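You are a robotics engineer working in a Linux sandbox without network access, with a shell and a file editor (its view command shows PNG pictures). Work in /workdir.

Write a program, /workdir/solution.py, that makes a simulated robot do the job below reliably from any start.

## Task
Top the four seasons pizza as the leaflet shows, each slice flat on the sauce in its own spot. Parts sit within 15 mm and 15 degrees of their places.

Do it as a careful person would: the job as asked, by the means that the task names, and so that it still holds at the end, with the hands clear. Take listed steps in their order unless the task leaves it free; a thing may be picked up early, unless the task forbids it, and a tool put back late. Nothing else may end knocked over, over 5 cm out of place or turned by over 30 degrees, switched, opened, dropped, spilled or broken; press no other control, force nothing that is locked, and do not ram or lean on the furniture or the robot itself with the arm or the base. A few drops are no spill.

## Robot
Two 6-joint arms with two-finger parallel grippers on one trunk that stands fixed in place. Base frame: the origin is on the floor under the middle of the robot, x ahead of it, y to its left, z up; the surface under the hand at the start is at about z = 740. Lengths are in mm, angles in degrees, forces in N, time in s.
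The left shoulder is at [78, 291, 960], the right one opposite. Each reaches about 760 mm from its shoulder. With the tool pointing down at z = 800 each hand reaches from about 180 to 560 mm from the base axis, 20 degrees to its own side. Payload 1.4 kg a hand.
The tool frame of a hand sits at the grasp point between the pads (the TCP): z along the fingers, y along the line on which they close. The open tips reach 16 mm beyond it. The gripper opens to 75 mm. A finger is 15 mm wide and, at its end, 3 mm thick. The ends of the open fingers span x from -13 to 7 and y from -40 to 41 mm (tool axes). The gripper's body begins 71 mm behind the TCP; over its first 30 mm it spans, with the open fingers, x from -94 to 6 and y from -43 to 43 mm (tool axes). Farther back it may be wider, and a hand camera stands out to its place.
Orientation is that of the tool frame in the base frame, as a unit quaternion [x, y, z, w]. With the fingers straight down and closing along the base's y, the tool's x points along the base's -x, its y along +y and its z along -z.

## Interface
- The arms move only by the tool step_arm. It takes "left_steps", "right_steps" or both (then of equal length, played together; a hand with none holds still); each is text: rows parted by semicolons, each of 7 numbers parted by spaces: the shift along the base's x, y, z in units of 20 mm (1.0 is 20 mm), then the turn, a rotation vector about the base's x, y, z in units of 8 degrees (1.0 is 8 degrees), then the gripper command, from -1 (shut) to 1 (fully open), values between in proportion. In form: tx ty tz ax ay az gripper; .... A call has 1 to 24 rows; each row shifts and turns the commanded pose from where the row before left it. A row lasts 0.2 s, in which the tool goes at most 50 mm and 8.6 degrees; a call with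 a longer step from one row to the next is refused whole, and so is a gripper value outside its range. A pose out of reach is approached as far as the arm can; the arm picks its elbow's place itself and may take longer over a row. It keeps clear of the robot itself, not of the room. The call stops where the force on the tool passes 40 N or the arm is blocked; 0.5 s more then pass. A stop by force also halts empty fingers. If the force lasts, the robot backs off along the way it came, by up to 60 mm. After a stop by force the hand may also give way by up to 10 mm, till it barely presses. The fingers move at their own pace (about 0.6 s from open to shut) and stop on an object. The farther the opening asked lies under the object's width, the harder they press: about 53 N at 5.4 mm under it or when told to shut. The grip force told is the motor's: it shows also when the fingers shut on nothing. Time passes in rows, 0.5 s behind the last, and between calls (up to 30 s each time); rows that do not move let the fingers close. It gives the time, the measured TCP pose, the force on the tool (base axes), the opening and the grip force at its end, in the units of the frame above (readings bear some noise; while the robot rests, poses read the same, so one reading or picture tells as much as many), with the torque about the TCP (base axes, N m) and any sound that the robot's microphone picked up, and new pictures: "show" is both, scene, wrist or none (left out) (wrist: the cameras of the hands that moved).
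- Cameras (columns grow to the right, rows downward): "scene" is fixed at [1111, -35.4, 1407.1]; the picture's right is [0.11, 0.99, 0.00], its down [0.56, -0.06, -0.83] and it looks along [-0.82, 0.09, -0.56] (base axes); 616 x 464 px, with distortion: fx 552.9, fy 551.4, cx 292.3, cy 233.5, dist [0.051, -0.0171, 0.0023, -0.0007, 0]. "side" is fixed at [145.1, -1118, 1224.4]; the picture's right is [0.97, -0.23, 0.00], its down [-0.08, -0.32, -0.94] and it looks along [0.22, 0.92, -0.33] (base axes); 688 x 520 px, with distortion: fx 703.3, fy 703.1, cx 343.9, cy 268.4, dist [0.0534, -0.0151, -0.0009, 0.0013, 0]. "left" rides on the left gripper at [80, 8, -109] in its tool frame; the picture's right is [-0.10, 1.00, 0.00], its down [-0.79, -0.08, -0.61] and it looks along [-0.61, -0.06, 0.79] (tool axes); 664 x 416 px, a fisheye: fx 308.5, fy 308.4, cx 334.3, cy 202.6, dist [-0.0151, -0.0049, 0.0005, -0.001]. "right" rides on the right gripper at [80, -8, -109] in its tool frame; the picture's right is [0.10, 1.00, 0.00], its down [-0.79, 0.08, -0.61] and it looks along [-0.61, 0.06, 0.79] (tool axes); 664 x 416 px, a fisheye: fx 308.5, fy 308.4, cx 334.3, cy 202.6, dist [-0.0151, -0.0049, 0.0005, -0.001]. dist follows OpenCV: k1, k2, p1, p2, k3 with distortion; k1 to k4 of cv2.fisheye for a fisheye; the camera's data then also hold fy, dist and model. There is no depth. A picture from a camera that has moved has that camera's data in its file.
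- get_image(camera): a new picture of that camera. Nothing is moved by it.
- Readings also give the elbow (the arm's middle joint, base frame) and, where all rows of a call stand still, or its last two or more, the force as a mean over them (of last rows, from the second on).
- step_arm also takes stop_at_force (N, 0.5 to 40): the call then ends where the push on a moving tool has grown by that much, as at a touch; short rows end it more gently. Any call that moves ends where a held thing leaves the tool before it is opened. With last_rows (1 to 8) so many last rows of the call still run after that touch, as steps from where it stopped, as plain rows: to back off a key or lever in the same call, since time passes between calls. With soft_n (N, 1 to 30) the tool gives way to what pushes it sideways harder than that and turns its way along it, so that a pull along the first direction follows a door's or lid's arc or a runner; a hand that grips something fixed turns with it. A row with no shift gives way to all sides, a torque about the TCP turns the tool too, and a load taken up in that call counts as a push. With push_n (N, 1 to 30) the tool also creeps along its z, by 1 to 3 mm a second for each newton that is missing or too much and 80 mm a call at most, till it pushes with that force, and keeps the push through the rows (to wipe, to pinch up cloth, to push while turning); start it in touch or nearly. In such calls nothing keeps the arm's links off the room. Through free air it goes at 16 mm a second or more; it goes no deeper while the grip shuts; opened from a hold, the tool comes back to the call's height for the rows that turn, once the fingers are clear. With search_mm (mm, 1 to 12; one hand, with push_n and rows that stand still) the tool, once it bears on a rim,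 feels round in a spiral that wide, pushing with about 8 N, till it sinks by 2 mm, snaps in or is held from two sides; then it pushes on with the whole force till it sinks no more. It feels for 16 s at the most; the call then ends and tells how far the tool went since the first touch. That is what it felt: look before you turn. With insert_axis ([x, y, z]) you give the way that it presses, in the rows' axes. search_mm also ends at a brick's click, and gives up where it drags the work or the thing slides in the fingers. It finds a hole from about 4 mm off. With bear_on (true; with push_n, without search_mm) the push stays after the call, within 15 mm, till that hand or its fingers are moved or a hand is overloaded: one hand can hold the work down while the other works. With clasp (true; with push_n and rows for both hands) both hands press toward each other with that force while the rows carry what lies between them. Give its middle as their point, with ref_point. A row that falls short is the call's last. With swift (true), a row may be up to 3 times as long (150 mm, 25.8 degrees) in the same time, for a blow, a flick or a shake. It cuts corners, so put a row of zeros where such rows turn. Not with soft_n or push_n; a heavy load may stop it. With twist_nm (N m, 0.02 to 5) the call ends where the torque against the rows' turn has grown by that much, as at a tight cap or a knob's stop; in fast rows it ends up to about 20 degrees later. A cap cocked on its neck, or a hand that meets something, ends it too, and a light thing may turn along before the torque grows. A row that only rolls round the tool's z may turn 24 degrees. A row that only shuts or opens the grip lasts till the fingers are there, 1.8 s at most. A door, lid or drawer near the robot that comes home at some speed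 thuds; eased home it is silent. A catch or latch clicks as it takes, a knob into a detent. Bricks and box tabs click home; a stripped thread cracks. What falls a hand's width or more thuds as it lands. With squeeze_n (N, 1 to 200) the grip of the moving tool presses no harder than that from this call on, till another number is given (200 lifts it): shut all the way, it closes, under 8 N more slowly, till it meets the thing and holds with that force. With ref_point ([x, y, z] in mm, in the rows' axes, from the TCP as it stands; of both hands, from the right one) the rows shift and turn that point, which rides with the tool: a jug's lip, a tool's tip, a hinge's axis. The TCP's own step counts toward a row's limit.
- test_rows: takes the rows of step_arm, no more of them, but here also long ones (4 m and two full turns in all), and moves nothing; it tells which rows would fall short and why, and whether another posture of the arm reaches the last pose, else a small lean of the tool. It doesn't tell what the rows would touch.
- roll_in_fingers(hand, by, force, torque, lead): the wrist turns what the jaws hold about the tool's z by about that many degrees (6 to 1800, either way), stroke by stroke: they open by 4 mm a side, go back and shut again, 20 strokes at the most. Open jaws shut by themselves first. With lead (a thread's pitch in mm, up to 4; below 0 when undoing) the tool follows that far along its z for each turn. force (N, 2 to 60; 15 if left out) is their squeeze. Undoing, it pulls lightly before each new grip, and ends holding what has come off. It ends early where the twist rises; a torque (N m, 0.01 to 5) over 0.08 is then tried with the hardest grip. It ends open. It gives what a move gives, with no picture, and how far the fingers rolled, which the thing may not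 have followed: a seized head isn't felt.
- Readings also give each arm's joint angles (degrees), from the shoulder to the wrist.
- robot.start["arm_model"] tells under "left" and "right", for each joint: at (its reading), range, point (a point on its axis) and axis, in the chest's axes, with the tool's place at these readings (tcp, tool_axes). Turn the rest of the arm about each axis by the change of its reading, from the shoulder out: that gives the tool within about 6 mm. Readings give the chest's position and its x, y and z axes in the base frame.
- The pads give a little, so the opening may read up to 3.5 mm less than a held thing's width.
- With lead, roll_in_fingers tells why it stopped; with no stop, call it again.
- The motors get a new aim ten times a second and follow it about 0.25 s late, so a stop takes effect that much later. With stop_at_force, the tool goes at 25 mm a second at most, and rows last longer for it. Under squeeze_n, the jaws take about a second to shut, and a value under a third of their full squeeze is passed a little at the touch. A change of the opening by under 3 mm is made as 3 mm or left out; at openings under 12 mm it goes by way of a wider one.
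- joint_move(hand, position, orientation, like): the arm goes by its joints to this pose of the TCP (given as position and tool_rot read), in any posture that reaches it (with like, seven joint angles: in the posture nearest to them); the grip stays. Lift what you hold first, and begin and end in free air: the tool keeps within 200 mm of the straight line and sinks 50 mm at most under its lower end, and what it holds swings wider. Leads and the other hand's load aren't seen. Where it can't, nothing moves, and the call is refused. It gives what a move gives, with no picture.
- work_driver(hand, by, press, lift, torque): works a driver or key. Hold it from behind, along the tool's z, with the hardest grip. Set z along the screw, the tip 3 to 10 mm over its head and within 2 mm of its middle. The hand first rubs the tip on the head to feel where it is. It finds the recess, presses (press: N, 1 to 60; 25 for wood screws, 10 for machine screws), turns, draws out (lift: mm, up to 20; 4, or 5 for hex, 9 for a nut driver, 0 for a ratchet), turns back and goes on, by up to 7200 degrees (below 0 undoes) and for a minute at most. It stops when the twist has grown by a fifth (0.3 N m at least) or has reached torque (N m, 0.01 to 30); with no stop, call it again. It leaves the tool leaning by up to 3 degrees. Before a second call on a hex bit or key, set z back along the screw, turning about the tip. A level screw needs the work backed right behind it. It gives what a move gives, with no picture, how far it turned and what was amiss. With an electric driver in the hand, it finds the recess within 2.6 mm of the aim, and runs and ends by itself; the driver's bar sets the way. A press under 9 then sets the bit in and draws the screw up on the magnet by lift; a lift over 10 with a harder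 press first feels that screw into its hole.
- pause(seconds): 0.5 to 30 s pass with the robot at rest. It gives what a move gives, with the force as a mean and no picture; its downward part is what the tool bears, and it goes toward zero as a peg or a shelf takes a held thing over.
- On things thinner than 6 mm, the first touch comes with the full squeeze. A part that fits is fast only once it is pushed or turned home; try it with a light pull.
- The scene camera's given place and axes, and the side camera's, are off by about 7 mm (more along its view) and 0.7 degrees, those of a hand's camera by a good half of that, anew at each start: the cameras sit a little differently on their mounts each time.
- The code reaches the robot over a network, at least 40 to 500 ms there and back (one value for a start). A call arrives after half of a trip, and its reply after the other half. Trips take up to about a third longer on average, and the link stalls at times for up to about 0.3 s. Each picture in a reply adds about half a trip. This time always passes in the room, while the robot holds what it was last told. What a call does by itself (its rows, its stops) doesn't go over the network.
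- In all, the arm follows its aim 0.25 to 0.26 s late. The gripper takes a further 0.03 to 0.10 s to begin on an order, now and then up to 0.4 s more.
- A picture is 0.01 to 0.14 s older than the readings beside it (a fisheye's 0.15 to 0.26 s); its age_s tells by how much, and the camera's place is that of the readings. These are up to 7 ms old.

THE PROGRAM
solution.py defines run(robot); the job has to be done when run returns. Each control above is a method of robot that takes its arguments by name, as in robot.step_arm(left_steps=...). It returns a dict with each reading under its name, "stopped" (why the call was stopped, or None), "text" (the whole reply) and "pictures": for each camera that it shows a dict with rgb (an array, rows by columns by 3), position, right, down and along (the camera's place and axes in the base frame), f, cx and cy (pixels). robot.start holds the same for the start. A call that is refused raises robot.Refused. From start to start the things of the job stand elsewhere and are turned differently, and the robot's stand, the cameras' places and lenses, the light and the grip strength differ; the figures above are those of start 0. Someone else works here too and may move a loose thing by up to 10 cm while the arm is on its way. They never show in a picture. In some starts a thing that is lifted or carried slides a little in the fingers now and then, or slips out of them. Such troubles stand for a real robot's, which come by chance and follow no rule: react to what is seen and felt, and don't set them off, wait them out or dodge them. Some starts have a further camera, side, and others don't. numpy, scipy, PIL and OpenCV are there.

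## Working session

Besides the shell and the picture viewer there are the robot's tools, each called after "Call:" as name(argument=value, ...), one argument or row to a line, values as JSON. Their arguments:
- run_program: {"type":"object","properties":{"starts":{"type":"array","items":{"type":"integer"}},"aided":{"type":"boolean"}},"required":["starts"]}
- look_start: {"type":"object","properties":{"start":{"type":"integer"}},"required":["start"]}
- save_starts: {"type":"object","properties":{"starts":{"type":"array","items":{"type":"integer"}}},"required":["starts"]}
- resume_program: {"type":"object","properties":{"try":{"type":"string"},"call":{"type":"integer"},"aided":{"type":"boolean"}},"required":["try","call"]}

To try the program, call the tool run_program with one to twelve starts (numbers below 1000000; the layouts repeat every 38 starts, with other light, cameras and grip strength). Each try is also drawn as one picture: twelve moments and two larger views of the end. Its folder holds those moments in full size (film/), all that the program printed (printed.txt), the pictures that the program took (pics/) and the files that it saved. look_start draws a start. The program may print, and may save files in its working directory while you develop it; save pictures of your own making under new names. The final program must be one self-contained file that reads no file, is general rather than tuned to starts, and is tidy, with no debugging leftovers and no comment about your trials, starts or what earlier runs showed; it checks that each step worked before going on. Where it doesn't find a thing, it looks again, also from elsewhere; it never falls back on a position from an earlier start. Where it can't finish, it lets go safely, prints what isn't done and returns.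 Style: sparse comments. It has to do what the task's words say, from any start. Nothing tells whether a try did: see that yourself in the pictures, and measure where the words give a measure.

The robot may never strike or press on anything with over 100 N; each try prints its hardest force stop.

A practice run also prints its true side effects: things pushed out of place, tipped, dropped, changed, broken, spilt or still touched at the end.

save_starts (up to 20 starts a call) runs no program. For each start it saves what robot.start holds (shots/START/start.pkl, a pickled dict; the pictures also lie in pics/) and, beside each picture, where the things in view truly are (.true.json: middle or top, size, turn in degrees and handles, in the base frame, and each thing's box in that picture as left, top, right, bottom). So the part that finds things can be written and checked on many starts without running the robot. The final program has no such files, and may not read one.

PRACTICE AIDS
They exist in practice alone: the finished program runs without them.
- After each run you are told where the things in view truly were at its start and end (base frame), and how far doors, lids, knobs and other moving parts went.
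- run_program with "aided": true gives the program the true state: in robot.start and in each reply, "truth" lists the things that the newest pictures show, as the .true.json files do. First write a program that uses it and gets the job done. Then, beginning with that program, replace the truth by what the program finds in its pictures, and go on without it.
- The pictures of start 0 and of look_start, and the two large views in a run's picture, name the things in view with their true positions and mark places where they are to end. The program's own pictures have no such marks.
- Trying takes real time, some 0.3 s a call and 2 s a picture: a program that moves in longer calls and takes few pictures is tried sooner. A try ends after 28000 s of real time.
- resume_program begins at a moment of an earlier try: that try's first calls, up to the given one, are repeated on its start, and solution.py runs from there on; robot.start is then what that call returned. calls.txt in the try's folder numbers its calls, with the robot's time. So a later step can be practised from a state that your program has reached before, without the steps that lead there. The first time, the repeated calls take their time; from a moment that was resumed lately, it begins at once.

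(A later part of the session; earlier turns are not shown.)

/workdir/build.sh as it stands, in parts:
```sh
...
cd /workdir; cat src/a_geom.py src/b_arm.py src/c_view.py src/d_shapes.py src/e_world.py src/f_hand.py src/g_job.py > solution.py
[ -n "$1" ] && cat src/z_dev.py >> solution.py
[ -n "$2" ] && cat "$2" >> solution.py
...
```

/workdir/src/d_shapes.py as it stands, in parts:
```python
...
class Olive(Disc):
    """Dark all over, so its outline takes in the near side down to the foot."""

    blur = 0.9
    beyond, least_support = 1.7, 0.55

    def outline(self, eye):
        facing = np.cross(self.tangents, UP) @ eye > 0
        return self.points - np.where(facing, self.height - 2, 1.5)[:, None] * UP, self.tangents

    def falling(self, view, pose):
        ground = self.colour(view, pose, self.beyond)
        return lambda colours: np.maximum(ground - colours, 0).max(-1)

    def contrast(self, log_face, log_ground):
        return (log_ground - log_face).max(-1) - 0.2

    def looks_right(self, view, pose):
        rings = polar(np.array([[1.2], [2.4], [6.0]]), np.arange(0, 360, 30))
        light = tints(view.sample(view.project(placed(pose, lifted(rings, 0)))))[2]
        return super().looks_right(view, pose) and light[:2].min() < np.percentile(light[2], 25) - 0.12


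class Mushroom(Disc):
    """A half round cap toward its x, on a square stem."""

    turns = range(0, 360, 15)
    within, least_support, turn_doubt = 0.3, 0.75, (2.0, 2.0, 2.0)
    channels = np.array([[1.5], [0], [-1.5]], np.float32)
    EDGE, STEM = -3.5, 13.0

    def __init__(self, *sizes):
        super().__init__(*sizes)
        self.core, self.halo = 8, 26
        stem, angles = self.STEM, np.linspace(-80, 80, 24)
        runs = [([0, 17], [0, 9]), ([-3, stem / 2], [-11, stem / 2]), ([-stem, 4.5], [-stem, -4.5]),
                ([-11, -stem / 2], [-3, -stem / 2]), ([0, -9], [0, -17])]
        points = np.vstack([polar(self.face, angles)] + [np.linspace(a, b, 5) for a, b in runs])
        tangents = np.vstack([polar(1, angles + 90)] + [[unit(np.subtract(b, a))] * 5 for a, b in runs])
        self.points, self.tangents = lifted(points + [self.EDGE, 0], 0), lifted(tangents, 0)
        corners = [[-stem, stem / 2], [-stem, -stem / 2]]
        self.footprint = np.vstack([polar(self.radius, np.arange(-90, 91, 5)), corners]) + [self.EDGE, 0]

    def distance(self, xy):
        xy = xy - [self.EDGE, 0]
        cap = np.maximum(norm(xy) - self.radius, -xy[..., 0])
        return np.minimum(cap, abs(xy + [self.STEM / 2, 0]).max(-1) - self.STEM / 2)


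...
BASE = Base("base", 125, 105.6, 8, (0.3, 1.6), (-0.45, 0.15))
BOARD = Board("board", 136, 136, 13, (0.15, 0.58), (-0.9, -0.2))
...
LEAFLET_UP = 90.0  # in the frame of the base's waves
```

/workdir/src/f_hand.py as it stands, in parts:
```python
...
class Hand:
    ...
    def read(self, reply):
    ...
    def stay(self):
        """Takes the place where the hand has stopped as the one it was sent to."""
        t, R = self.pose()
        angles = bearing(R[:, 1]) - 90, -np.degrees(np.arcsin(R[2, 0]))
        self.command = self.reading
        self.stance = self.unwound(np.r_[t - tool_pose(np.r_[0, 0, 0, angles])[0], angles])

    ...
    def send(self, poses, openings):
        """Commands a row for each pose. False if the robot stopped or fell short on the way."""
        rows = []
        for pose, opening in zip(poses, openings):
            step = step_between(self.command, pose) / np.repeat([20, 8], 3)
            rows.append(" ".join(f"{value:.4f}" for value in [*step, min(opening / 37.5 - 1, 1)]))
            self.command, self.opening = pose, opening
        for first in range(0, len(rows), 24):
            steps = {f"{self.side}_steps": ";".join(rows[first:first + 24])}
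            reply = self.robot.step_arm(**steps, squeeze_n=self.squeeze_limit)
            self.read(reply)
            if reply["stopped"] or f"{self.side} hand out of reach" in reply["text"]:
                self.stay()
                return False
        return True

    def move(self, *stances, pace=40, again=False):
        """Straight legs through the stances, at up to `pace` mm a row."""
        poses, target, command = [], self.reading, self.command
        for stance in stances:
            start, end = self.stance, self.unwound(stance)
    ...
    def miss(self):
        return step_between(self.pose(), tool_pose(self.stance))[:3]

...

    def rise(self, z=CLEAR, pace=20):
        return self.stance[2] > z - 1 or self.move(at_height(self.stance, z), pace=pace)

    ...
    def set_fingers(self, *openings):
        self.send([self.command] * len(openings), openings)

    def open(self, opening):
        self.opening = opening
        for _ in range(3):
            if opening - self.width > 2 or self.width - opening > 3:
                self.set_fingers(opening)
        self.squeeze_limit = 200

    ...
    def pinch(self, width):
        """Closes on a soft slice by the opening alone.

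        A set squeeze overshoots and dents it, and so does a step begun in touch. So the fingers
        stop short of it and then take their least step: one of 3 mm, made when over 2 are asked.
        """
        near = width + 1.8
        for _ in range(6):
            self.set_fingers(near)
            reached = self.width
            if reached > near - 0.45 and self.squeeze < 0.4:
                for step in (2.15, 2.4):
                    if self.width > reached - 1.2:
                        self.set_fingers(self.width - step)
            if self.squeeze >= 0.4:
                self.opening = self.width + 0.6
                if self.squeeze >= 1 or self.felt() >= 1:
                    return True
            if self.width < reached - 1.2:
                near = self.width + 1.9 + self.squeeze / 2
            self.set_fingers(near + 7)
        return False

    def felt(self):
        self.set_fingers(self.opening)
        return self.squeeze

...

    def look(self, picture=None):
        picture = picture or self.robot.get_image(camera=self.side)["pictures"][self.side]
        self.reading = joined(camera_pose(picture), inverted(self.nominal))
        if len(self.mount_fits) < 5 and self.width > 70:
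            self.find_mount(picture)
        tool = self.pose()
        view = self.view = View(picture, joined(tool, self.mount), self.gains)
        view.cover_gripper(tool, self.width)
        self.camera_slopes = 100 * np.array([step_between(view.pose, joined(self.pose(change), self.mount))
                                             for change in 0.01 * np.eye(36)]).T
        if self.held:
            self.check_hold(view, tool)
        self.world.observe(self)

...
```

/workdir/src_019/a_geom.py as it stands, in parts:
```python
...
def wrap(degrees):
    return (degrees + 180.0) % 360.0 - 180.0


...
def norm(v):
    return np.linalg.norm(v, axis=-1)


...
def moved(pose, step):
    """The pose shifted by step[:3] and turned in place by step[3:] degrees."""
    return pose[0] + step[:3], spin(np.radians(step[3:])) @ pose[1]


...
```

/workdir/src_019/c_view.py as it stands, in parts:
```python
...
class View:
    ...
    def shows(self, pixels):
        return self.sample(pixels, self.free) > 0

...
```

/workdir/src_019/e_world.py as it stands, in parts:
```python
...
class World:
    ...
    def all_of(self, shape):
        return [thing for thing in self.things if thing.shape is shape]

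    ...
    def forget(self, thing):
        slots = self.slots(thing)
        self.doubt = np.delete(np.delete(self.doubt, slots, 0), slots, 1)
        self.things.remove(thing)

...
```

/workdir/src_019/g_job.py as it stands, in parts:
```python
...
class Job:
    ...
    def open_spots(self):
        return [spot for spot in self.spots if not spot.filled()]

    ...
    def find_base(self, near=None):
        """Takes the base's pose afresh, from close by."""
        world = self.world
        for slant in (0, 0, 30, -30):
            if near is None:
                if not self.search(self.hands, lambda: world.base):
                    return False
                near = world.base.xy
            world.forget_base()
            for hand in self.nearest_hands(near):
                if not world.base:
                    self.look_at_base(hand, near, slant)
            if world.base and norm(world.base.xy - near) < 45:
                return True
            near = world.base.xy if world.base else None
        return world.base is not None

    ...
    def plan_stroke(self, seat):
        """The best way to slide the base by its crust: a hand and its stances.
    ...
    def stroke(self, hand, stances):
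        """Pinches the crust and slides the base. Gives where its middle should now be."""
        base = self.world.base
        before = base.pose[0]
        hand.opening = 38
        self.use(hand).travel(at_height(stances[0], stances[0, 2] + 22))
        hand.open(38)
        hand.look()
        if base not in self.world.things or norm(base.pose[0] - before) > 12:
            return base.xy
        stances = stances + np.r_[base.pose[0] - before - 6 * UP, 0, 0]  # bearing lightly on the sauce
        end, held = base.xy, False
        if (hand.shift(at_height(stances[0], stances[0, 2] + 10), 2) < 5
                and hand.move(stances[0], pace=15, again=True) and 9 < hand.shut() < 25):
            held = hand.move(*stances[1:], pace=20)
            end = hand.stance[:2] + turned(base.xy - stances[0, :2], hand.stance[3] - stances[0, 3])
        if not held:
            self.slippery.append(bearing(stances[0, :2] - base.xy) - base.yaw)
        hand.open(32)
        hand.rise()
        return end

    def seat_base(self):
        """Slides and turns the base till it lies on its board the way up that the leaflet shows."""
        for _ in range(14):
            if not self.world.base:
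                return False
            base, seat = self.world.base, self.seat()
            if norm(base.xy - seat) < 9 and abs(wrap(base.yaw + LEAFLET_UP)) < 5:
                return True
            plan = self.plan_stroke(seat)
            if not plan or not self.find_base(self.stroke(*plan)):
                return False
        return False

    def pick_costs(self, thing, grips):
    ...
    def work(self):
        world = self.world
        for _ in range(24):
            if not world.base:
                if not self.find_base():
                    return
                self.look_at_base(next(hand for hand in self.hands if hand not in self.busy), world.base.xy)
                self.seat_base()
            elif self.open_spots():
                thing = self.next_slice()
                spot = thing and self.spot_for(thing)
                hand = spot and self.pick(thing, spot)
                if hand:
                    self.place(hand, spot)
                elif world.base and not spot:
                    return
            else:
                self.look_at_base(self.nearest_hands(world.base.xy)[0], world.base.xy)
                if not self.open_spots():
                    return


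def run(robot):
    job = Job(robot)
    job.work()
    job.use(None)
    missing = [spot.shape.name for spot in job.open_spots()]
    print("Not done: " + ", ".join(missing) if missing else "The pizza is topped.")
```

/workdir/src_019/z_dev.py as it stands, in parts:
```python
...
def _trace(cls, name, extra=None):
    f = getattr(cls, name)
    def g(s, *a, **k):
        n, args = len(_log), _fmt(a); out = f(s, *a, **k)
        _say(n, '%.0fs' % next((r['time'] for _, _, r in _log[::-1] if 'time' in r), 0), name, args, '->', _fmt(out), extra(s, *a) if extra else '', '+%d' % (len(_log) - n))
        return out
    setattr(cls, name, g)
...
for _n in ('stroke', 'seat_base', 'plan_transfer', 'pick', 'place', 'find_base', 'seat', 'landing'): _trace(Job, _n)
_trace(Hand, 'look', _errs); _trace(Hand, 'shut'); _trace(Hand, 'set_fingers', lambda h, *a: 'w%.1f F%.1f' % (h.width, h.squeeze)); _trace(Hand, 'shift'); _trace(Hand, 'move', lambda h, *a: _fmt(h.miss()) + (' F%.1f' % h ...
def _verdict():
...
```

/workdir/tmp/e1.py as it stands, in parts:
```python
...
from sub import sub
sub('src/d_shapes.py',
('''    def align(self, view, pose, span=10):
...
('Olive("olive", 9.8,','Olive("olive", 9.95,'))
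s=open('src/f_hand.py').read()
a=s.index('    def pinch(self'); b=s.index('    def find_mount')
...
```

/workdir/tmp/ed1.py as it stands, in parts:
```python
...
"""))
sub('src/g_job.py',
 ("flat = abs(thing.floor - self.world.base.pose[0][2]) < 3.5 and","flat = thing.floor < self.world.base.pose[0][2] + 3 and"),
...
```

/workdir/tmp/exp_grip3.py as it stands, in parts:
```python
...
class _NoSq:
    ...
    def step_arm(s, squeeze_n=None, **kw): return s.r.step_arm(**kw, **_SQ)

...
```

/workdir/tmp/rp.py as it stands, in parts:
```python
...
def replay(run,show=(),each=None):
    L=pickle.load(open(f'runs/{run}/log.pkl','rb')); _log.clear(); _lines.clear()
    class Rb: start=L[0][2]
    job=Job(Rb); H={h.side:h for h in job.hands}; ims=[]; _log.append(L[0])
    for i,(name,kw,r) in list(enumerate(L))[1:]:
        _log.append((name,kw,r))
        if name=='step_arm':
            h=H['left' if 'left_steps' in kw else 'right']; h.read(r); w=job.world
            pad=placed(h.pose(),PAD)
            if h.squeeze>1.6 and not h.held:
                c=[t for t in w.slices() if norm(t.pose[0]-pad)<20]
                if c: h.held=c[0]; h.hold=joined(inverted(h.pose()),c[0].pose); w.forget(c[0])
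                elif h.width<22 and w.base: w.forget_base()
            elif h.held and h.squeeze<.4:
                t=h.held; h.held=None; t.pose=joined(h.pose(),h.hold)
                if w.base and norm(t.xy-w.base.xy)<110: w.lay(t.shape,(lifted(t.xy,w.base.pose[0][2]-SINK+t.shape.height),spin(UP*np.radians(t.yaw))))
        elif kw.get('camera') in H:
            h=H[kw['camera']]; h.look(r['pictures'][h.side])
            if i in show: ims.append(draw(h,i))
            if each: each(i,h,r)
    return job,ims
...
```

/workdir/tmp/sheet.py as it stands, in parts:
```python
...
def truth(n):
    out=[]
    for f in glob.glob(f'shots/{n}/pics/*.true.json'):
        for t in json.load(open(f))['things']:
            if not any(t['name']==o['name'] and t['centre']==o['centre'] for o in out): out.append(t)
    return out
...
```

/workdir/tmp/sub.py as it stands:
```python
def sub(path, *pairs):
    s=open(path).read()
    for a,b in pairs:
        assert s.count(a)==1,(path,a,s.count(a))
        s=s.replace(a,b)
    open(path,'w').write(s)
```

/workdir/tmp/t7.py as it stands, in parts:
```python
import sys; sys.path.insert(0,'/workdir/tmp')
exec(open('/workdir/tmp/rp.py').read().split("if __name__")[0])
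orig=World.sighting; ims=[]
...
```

```bash
cd /workdir; cat > tmp/e2.py <<'EOF'
import sys; sys.path.insert(0,'tmp')
from sub import sub
s=open('src/f_hand.py').read()
a=s.index('        near = width + 1.8'); b=s.index('    def felt')
s=s[:a]+'''        near = width + 1.8
        for _ in range(6):
            self.set_fingers(near)
            reached = self.width
            clear = reached > near - 0.45 and self.squeeze < 0.4
            for step in (2.15, 2.4):
                if clear and self.width > reached - 1.2:
                    self.set_fingers(self.width - step)
            self.opening = self.width + 0.6
            if self.squeeze >= 1 or self.squeeze >= 0.4 and self.felt() >= 1:
                return True
            if self.width < reached - 1.2 or self.squeeze >= 0.4:
                near = self.width + 1.9 + self.squeeze / 2
            self.set_fingers(near + 7)
        return False

'''+s[b:]
open('src/f_hand.py','w').write(s)
sub('src/f_hand.py',
('''    def look(self, picture=None):
        picture = picture or self.robot.get_image(camera=self.side)["pictures"][self.side]
        self.reading''','''    def look(self):
        """Waits till the arm rests, as a picture is older than its pose, and takes one."""
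        for _ in range(3):
            before = self.reading[0]
            self.read(self.robot.pause(seconds=0.5))
            if norm(self.reading[0] - before) < 3:
                break
        self.study(self.robot.get_image(camera=self.side)["pictures"][self.side])

    def study(self, picture):
        self.reading'''),
('''    def rise(self''','''    def tow(self):
        """Makes up for the way by which a load has kept the hand back, then eases off."""
        for _ in range(2):
            half = np.r_[self.miss()[:2], 0, 0, 0, 0] / 2
            if norm(half) < 1.5:
                break
            if not self.send([moved(self.command, half), moved(self.command, 2 * half)], [self.opening] * 2):
                return False
        return self.move(self.stance, pace=15)

    def rise(self'''))
sub('src/g_job.py',('held = hand.move(*stances[1:], pace=20)','held = hand.move(*stances[1:], pace=20) and hand.tow()'),
('for _ in range(24):','for _ in range(36):'))
sub('src/d_shapes.py',('channels = np.array([[1.5], [0], [-1.5]], np.float32)','channels = np.array([[1.5, 1], [0, -1], [-1.5, 0]], np.float32)'))
sub('src/z_dev.py',("_trace(Hand, 'look', _errs)","_trace(Hand, 'study', _errs); _trace(Hand, 'pinch', lambda h, *a: 'w%.1f F%.1f' % (h.width, h.squeeze))"))
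sub('tmp/rp.py',("h.look(r['pictures'][h.side])","h.study(r['pictures'][h.side])"),("h.squeeze>1.6","h.squeeze>.9"),("h.squeeze<.4:","h.squeeze<.4 and h.width>h.w_held+3:"),("h.held=c[0];","h.held=c[0]; h.w_held=h.width;"),
("        elif kw.get('camera') in H:","        elif name=='pause':\n            n=L[i+1][1].get('camera') if i+1<len(L) else None\n            if n in H: H[n].read(r)\n        elif kw.get('camera') in H:"))
sub('tmp/t6.py',("h.look(","h.study("))
EOF
python3 tmp/e2.py; cat > tmp/t10.py <<'EOF'
import sys; sys.path.insert(0,'tmp')
from sheet import truth
import numpy as np, collections
D=collections.defaultdict(list)
for n in range(38):
    for t in truth(n): D[''.join(c for c in t['name'] if not c.isdigit()).strip()].append(t['centre'])
for k,v in D.items():
    if len(v)>12: print(k,len(v),np.min(v,0),np.max(v,0))
print([k for k,v in D.items() if len(v)<=12])
EOF
python3 tmp/t10.py; python3 tmp/rp.py 019_start4 3 | head -3
```

```text
pizza base 38 [ 334. -146.  761.] [589. 180. 763.]
mozzarella slice 38 [ 486. -344.  750.] [ 664. -132.  750.]
tomato slice 114 [216. 238. 745.] [710. 519. 749.]
mushroom slice 114 [274. 151. 749.] [648. 351. 750.]
courgette slice 114 [ 304. -426.  749.] [ 648. -193.  749.]
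olive ring 152 [ 266. -346.  749.] [ 595. -110.  749.]
['round pizza board', 'thumb nut', 'bread tray', 'blue topping tray', 'steel topping tray']
4 4s study () -> None L bas(-4,6,-3,2) tom(-12,3,2) mus(-7,3,-0,1) oli(-141,802,-0) boa +0
6 8s study () -> None L bas(-7,3,-3,0) boa +0
9 16s study () -> None R bas(-6,1,-2,0) mus(-6,2,-0,-0) boa(-5,2,-0) +0
```

View /workdir/tmp/a.png

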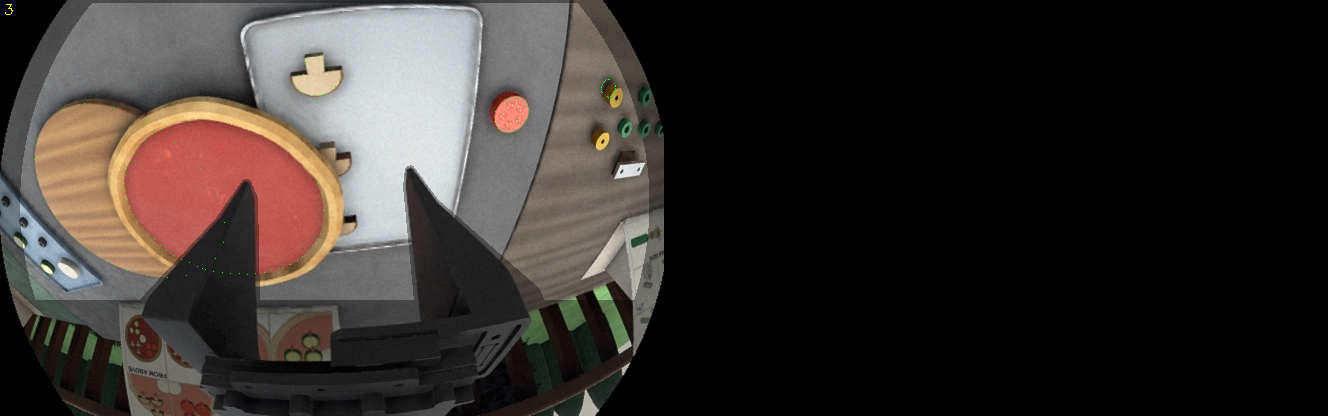

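```bash
cd /workdir; cat > tmp/e3.py <<'EOF'
import sys; sys.path.insert(0,'tmp')
from sub import sub
sub('src/d_shapes.py',('beyond, least_support = 1.7, 0.55','beyond, least_support, sight_range = 1.7, 0.55, 340'))
sub('src/f_hand.py',('''            reply = self.robot.step_arm(**steps, squeeze_n=self.squeeze_limit)
            self.read(reply)
            if reply["stopped"] or f"{self.side} hand out of reach" in reply["text"]:
                self.stay()
                return False
''','''            try:
                reply = self.robot.step_arm(**steps, squeeze_n=self.squeeze_limit)
                self.read(reply)
                failed = reply["stopped"] or f"{self.side} hand out of reach" in reply["text"]
            except self.robot.Refused as refusal:
                print("A move was refused:", refusal)
                failed = True
            if failed:
                self.stay()
                return False
'''))
sub('src/g_job.py',('''    def seat_base(self):
        """Slides and turns the base till it lies on its board the way up that the leaflet shows."""
        for _ in range(14):
            if not self.world.base:
                return False
            base, seat = self.world.base, self.seat()
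            if norm(base.xy - seat) < 9 and abs(wrap(base.yaw + LEAFLET_UP)) < 5:
                return True
            plan = self.plan_stroke(seat)
            if not plan or not self.find_base(self.stroke(*plan)):
                return False
        return False
''','''    def seated(self, shift, turn):
        base = self.world.base
        return base and norm(base.xy - self.seat()) < shift and abs(wrap(base.yaw + LEAFLET_UP)) < turn

    def seat_base(self):
        """Slides and turns the base till it lies on its board the way up that the leaflet shows."""
        for _ in range(14):
            plan = self.world.base and not self.seated(9, 5) and self.plan_stroke(self.seat())
            if not plan:
                return
            self.find_base(self.stroke(*plan))
'''),
('''            if not world.base:
                if not self.find_base():
                    return
''','''            if not world.base:
                for board in world.all_of(BOARD):
                    world.forget(board)
                if not self.find_base():
                    return
'''),
('''                if not self.open_spots():
                    return
''','''                if not self.seated(12, 8):
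                    self.seat_base()
                if not self.open_spots():
                    return
'''),
('''    missing = [spot.shape.name for spot in job.open_spots()]
''','''    missing = [BASE.name] * (not job.seated(14, 14)) + [spot.shape.name for spot in job.open_spots()]
'''))
EOF
python3 tmp/e3.py; ./build.sh dev; python3 tmp/t6.py 7 9 16 22 37
```

```text
1692 solution.py
7 1.8s bas5/0 cou3 boa?
9 3.3s bas4/1 tom7 boa? moz3 cou2 cou3 oli2
16 3.2s bas17/-1 tom5 boa14
22 3.4s bas4/65 moz9 cou11 cou11 oli8 oli8 boa?
37 2.7s bas2/-0 tom2 tom4 tom4 boa2 cou6 cou5 oli4
```

Call:
run_program(
  starts=[7,9],
  aided=true,
)

```text
start 7: the program ran to its end; ended at 909 s after 582 calls; force stops 1, the hardest at 40 N; side effects: none; picture: runs/022_start7/film.png
truly, at the start (base frame, mm): pizza base middle [476.0, -33.0, 761.0], turned -67.0 degrees; mozzarella slice middle [556.0, -320.0, 750.0], turned -95.0 degrees; tomato slice middle [600.0, 343.0, 745.0], turned -17.0 degrees; tomato slice middle [482.0, 307.0, 749.0], turned 96.0 degrees; tomato slice middle [593.0, 253.0, 745.0], turned -22.0 degrees; mushroom slice middle [350.0, 201.0, 749.0], turned -90.0 degrees; mushroom slice middle [430.0, 201.0, 749.0], turned -90.0 degrees; mushroom slice middle [510.0, 201.0, 749.0], turned -90.0 degrees; courgette slice middle [370.0, -385.0, 749.0], turned -95.0 degrees; courgette slice middle [450.0, -391.0, 749.0], turned -95.0 degrees; courgette slice middle [529.0, -398.0, 749.0], turned -95.0 degrees; olive ring middle [336.0, -302.0, 749.0], turned -95.0 degrees; olive ring middle [386.0, -306.0, 749.0], turned -95.0 degrees; olive ring middle [436.0, -310.0, 749.0], turned -95.0 degrees; olive ring middle [486.0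, -314.0, 749.0], turned -95.0 degrees; thumb nut middle [376.0, 514.0, 748.0], turned 180.0 degrees
truly, at the end (base frame, mm): pizza base middle [463.0, -12.0, 761.0], turned -88.0 degrees; mozzarella slice middle [460.0, -13.0, 766.0], turned -55.0 degrees; tomato slice middle [536.0, 26.0, 766.0], turned -19.0 degrees; tomato slice middle [493.0, 68.0, 765.0], turned 87.0 degrees; tomato slice middle [489.0, 18.0, 765.0], turned -2.0 degrees; mushroom slice middle [536.0, -42.0, 765.0], turned -87.0 degrees; mushroom slice middle [499.0, -80.0, 766.0], turned -87.0 degrees; mushroom slice middle [494.0, -36.0, 765.0], turned -87.0 degrees; courgette slice middle [386.0, -46.0, 766.0], turned -45.0 degrees; courgette slice middle [428.0, -50.0, 766.0], turned -45.0 degrees; courgette slice middle [431.0, -92.0, 766.0], turned -24.0 degrees; olive ring middle [431.0, 66.0, 765.0], turned -55.0 degrees; olive ring middle [427.0, 22.0, 765.0], turned -55.0 degrees; olive ring middle [385.0, 17.0, 765.0], turned -32.0 degrees; olive ring middle [402.0, 46.0, 765.0], turned -57.0 degrees; thumb nut middle [376.0, 514.0, 748.0], turned 180.0 degrees
Not done: base, olive
OK 3 8 5 1 9/1 6/1 4/1 4 4 6 0 3 1 1 yaw -88 calls 583 pics 121 real 2606

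start 9: the program ran to its end; ended at 719 s after 498 calls; force stops 0; side effects: none; picture: runs/022_start9/film.png
truly, at the start (base frame, mm): pizza base middle [470.0, -86.0, 761.0], turned 100.0 degrees; mozzarella slice middle [554.0, -260.0, 750.0], turned -87.0 degrees; tomato slice middle [642.0, 294.0, 745.0], turned 135.0 degrees; tomato slice middle [426.0, 328.0, 749.0], turned -78.0 degrees; tomato slice middle [542.0, 344.0, 749.0], turned -9.0 degrees; mushroom slice middle [400.0, 251.0, 749.0], turned -90.0 degrees; mushroom slice middle [480.0, 251.0, 749.0], turned -90.0 degrees; mushroom slice middle [560.0, 251.0, 749.0], turned -90.0 degrees; courgette slice middle [378.0, -349.0, 749.0], turned -87.0 degrees; courgette slice middle [458.0, -345.0, 749.0], turned -87.0 degrees; courgette slice middle [538.0, -341.0, 749.0], turned -87.0 degrees; olive ring middle [334.0, -271.0, 749.0], turned -87.0 degrees; olive ring middle [384.0, -269.0, 749.0], turned -87.0 degrees; olive ring middle [434.0, -266.0, 749.0], turned -87.0 degrees; olive ring middle [484.0, -264.0, 749.0], turned -87.0 degrees; blue topping tray middle [456.0, -305.0, 745.0], turned -87.0 degrees
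truly, at the end (base frame, mm): pizza base middle [504.0, 2.0, 761.0], turned -91.0 degrees; mozzarella slice middle [499.0, 2.0, 766.0], turned -57.0 degrees; tomato slice middle [535.0, 33.0, 766.0], turned 144.0 degrees; tomato slice middle [577.0, 36.0, 766.0], turned -78.0 degrees; tomato slice middle [541.0, 80.0, 766.0], turned -109.0 degrees; mushroom slice middle [575.0, -32.0, 765.0], turned -90.0 degrees; mushroom slice middle [536.0, -69.0, 765.0], turned -91.0 degrees; mushroom slice middle [534.0, -25.0, 765.0], turned -88.0 degrees; courgette slice middle [423.0, -31.0, 766.0], turned -47.0 degrees; courgette slice middle [468.0, -77.0, 766.0], turned -17.0 degrees; courgette slice middle [466.0, -34.0, 766.0], turned -47.0 degrees; olive ring middle [425.0, 33.0, 765.0], turned 46.0 degrees; olive ring middle [444.0, 62.0, 765.0], turned -48.0 degrees; olive ring middle [473.0, 79.0, 765.0], turned -142.0 degrees; olive ring middle [470.0, 37.0, 765.0], turned -47.0 degrees; thumb nut middle [426.0, 564.0, 748.0], turned 180.0 degrees
Not done: olive
OK 5 4 4 3 7/3 5/0 4/1 5 5 6 1 2 2 2 yaw -91 calls 499 pics 95 real 2200
```

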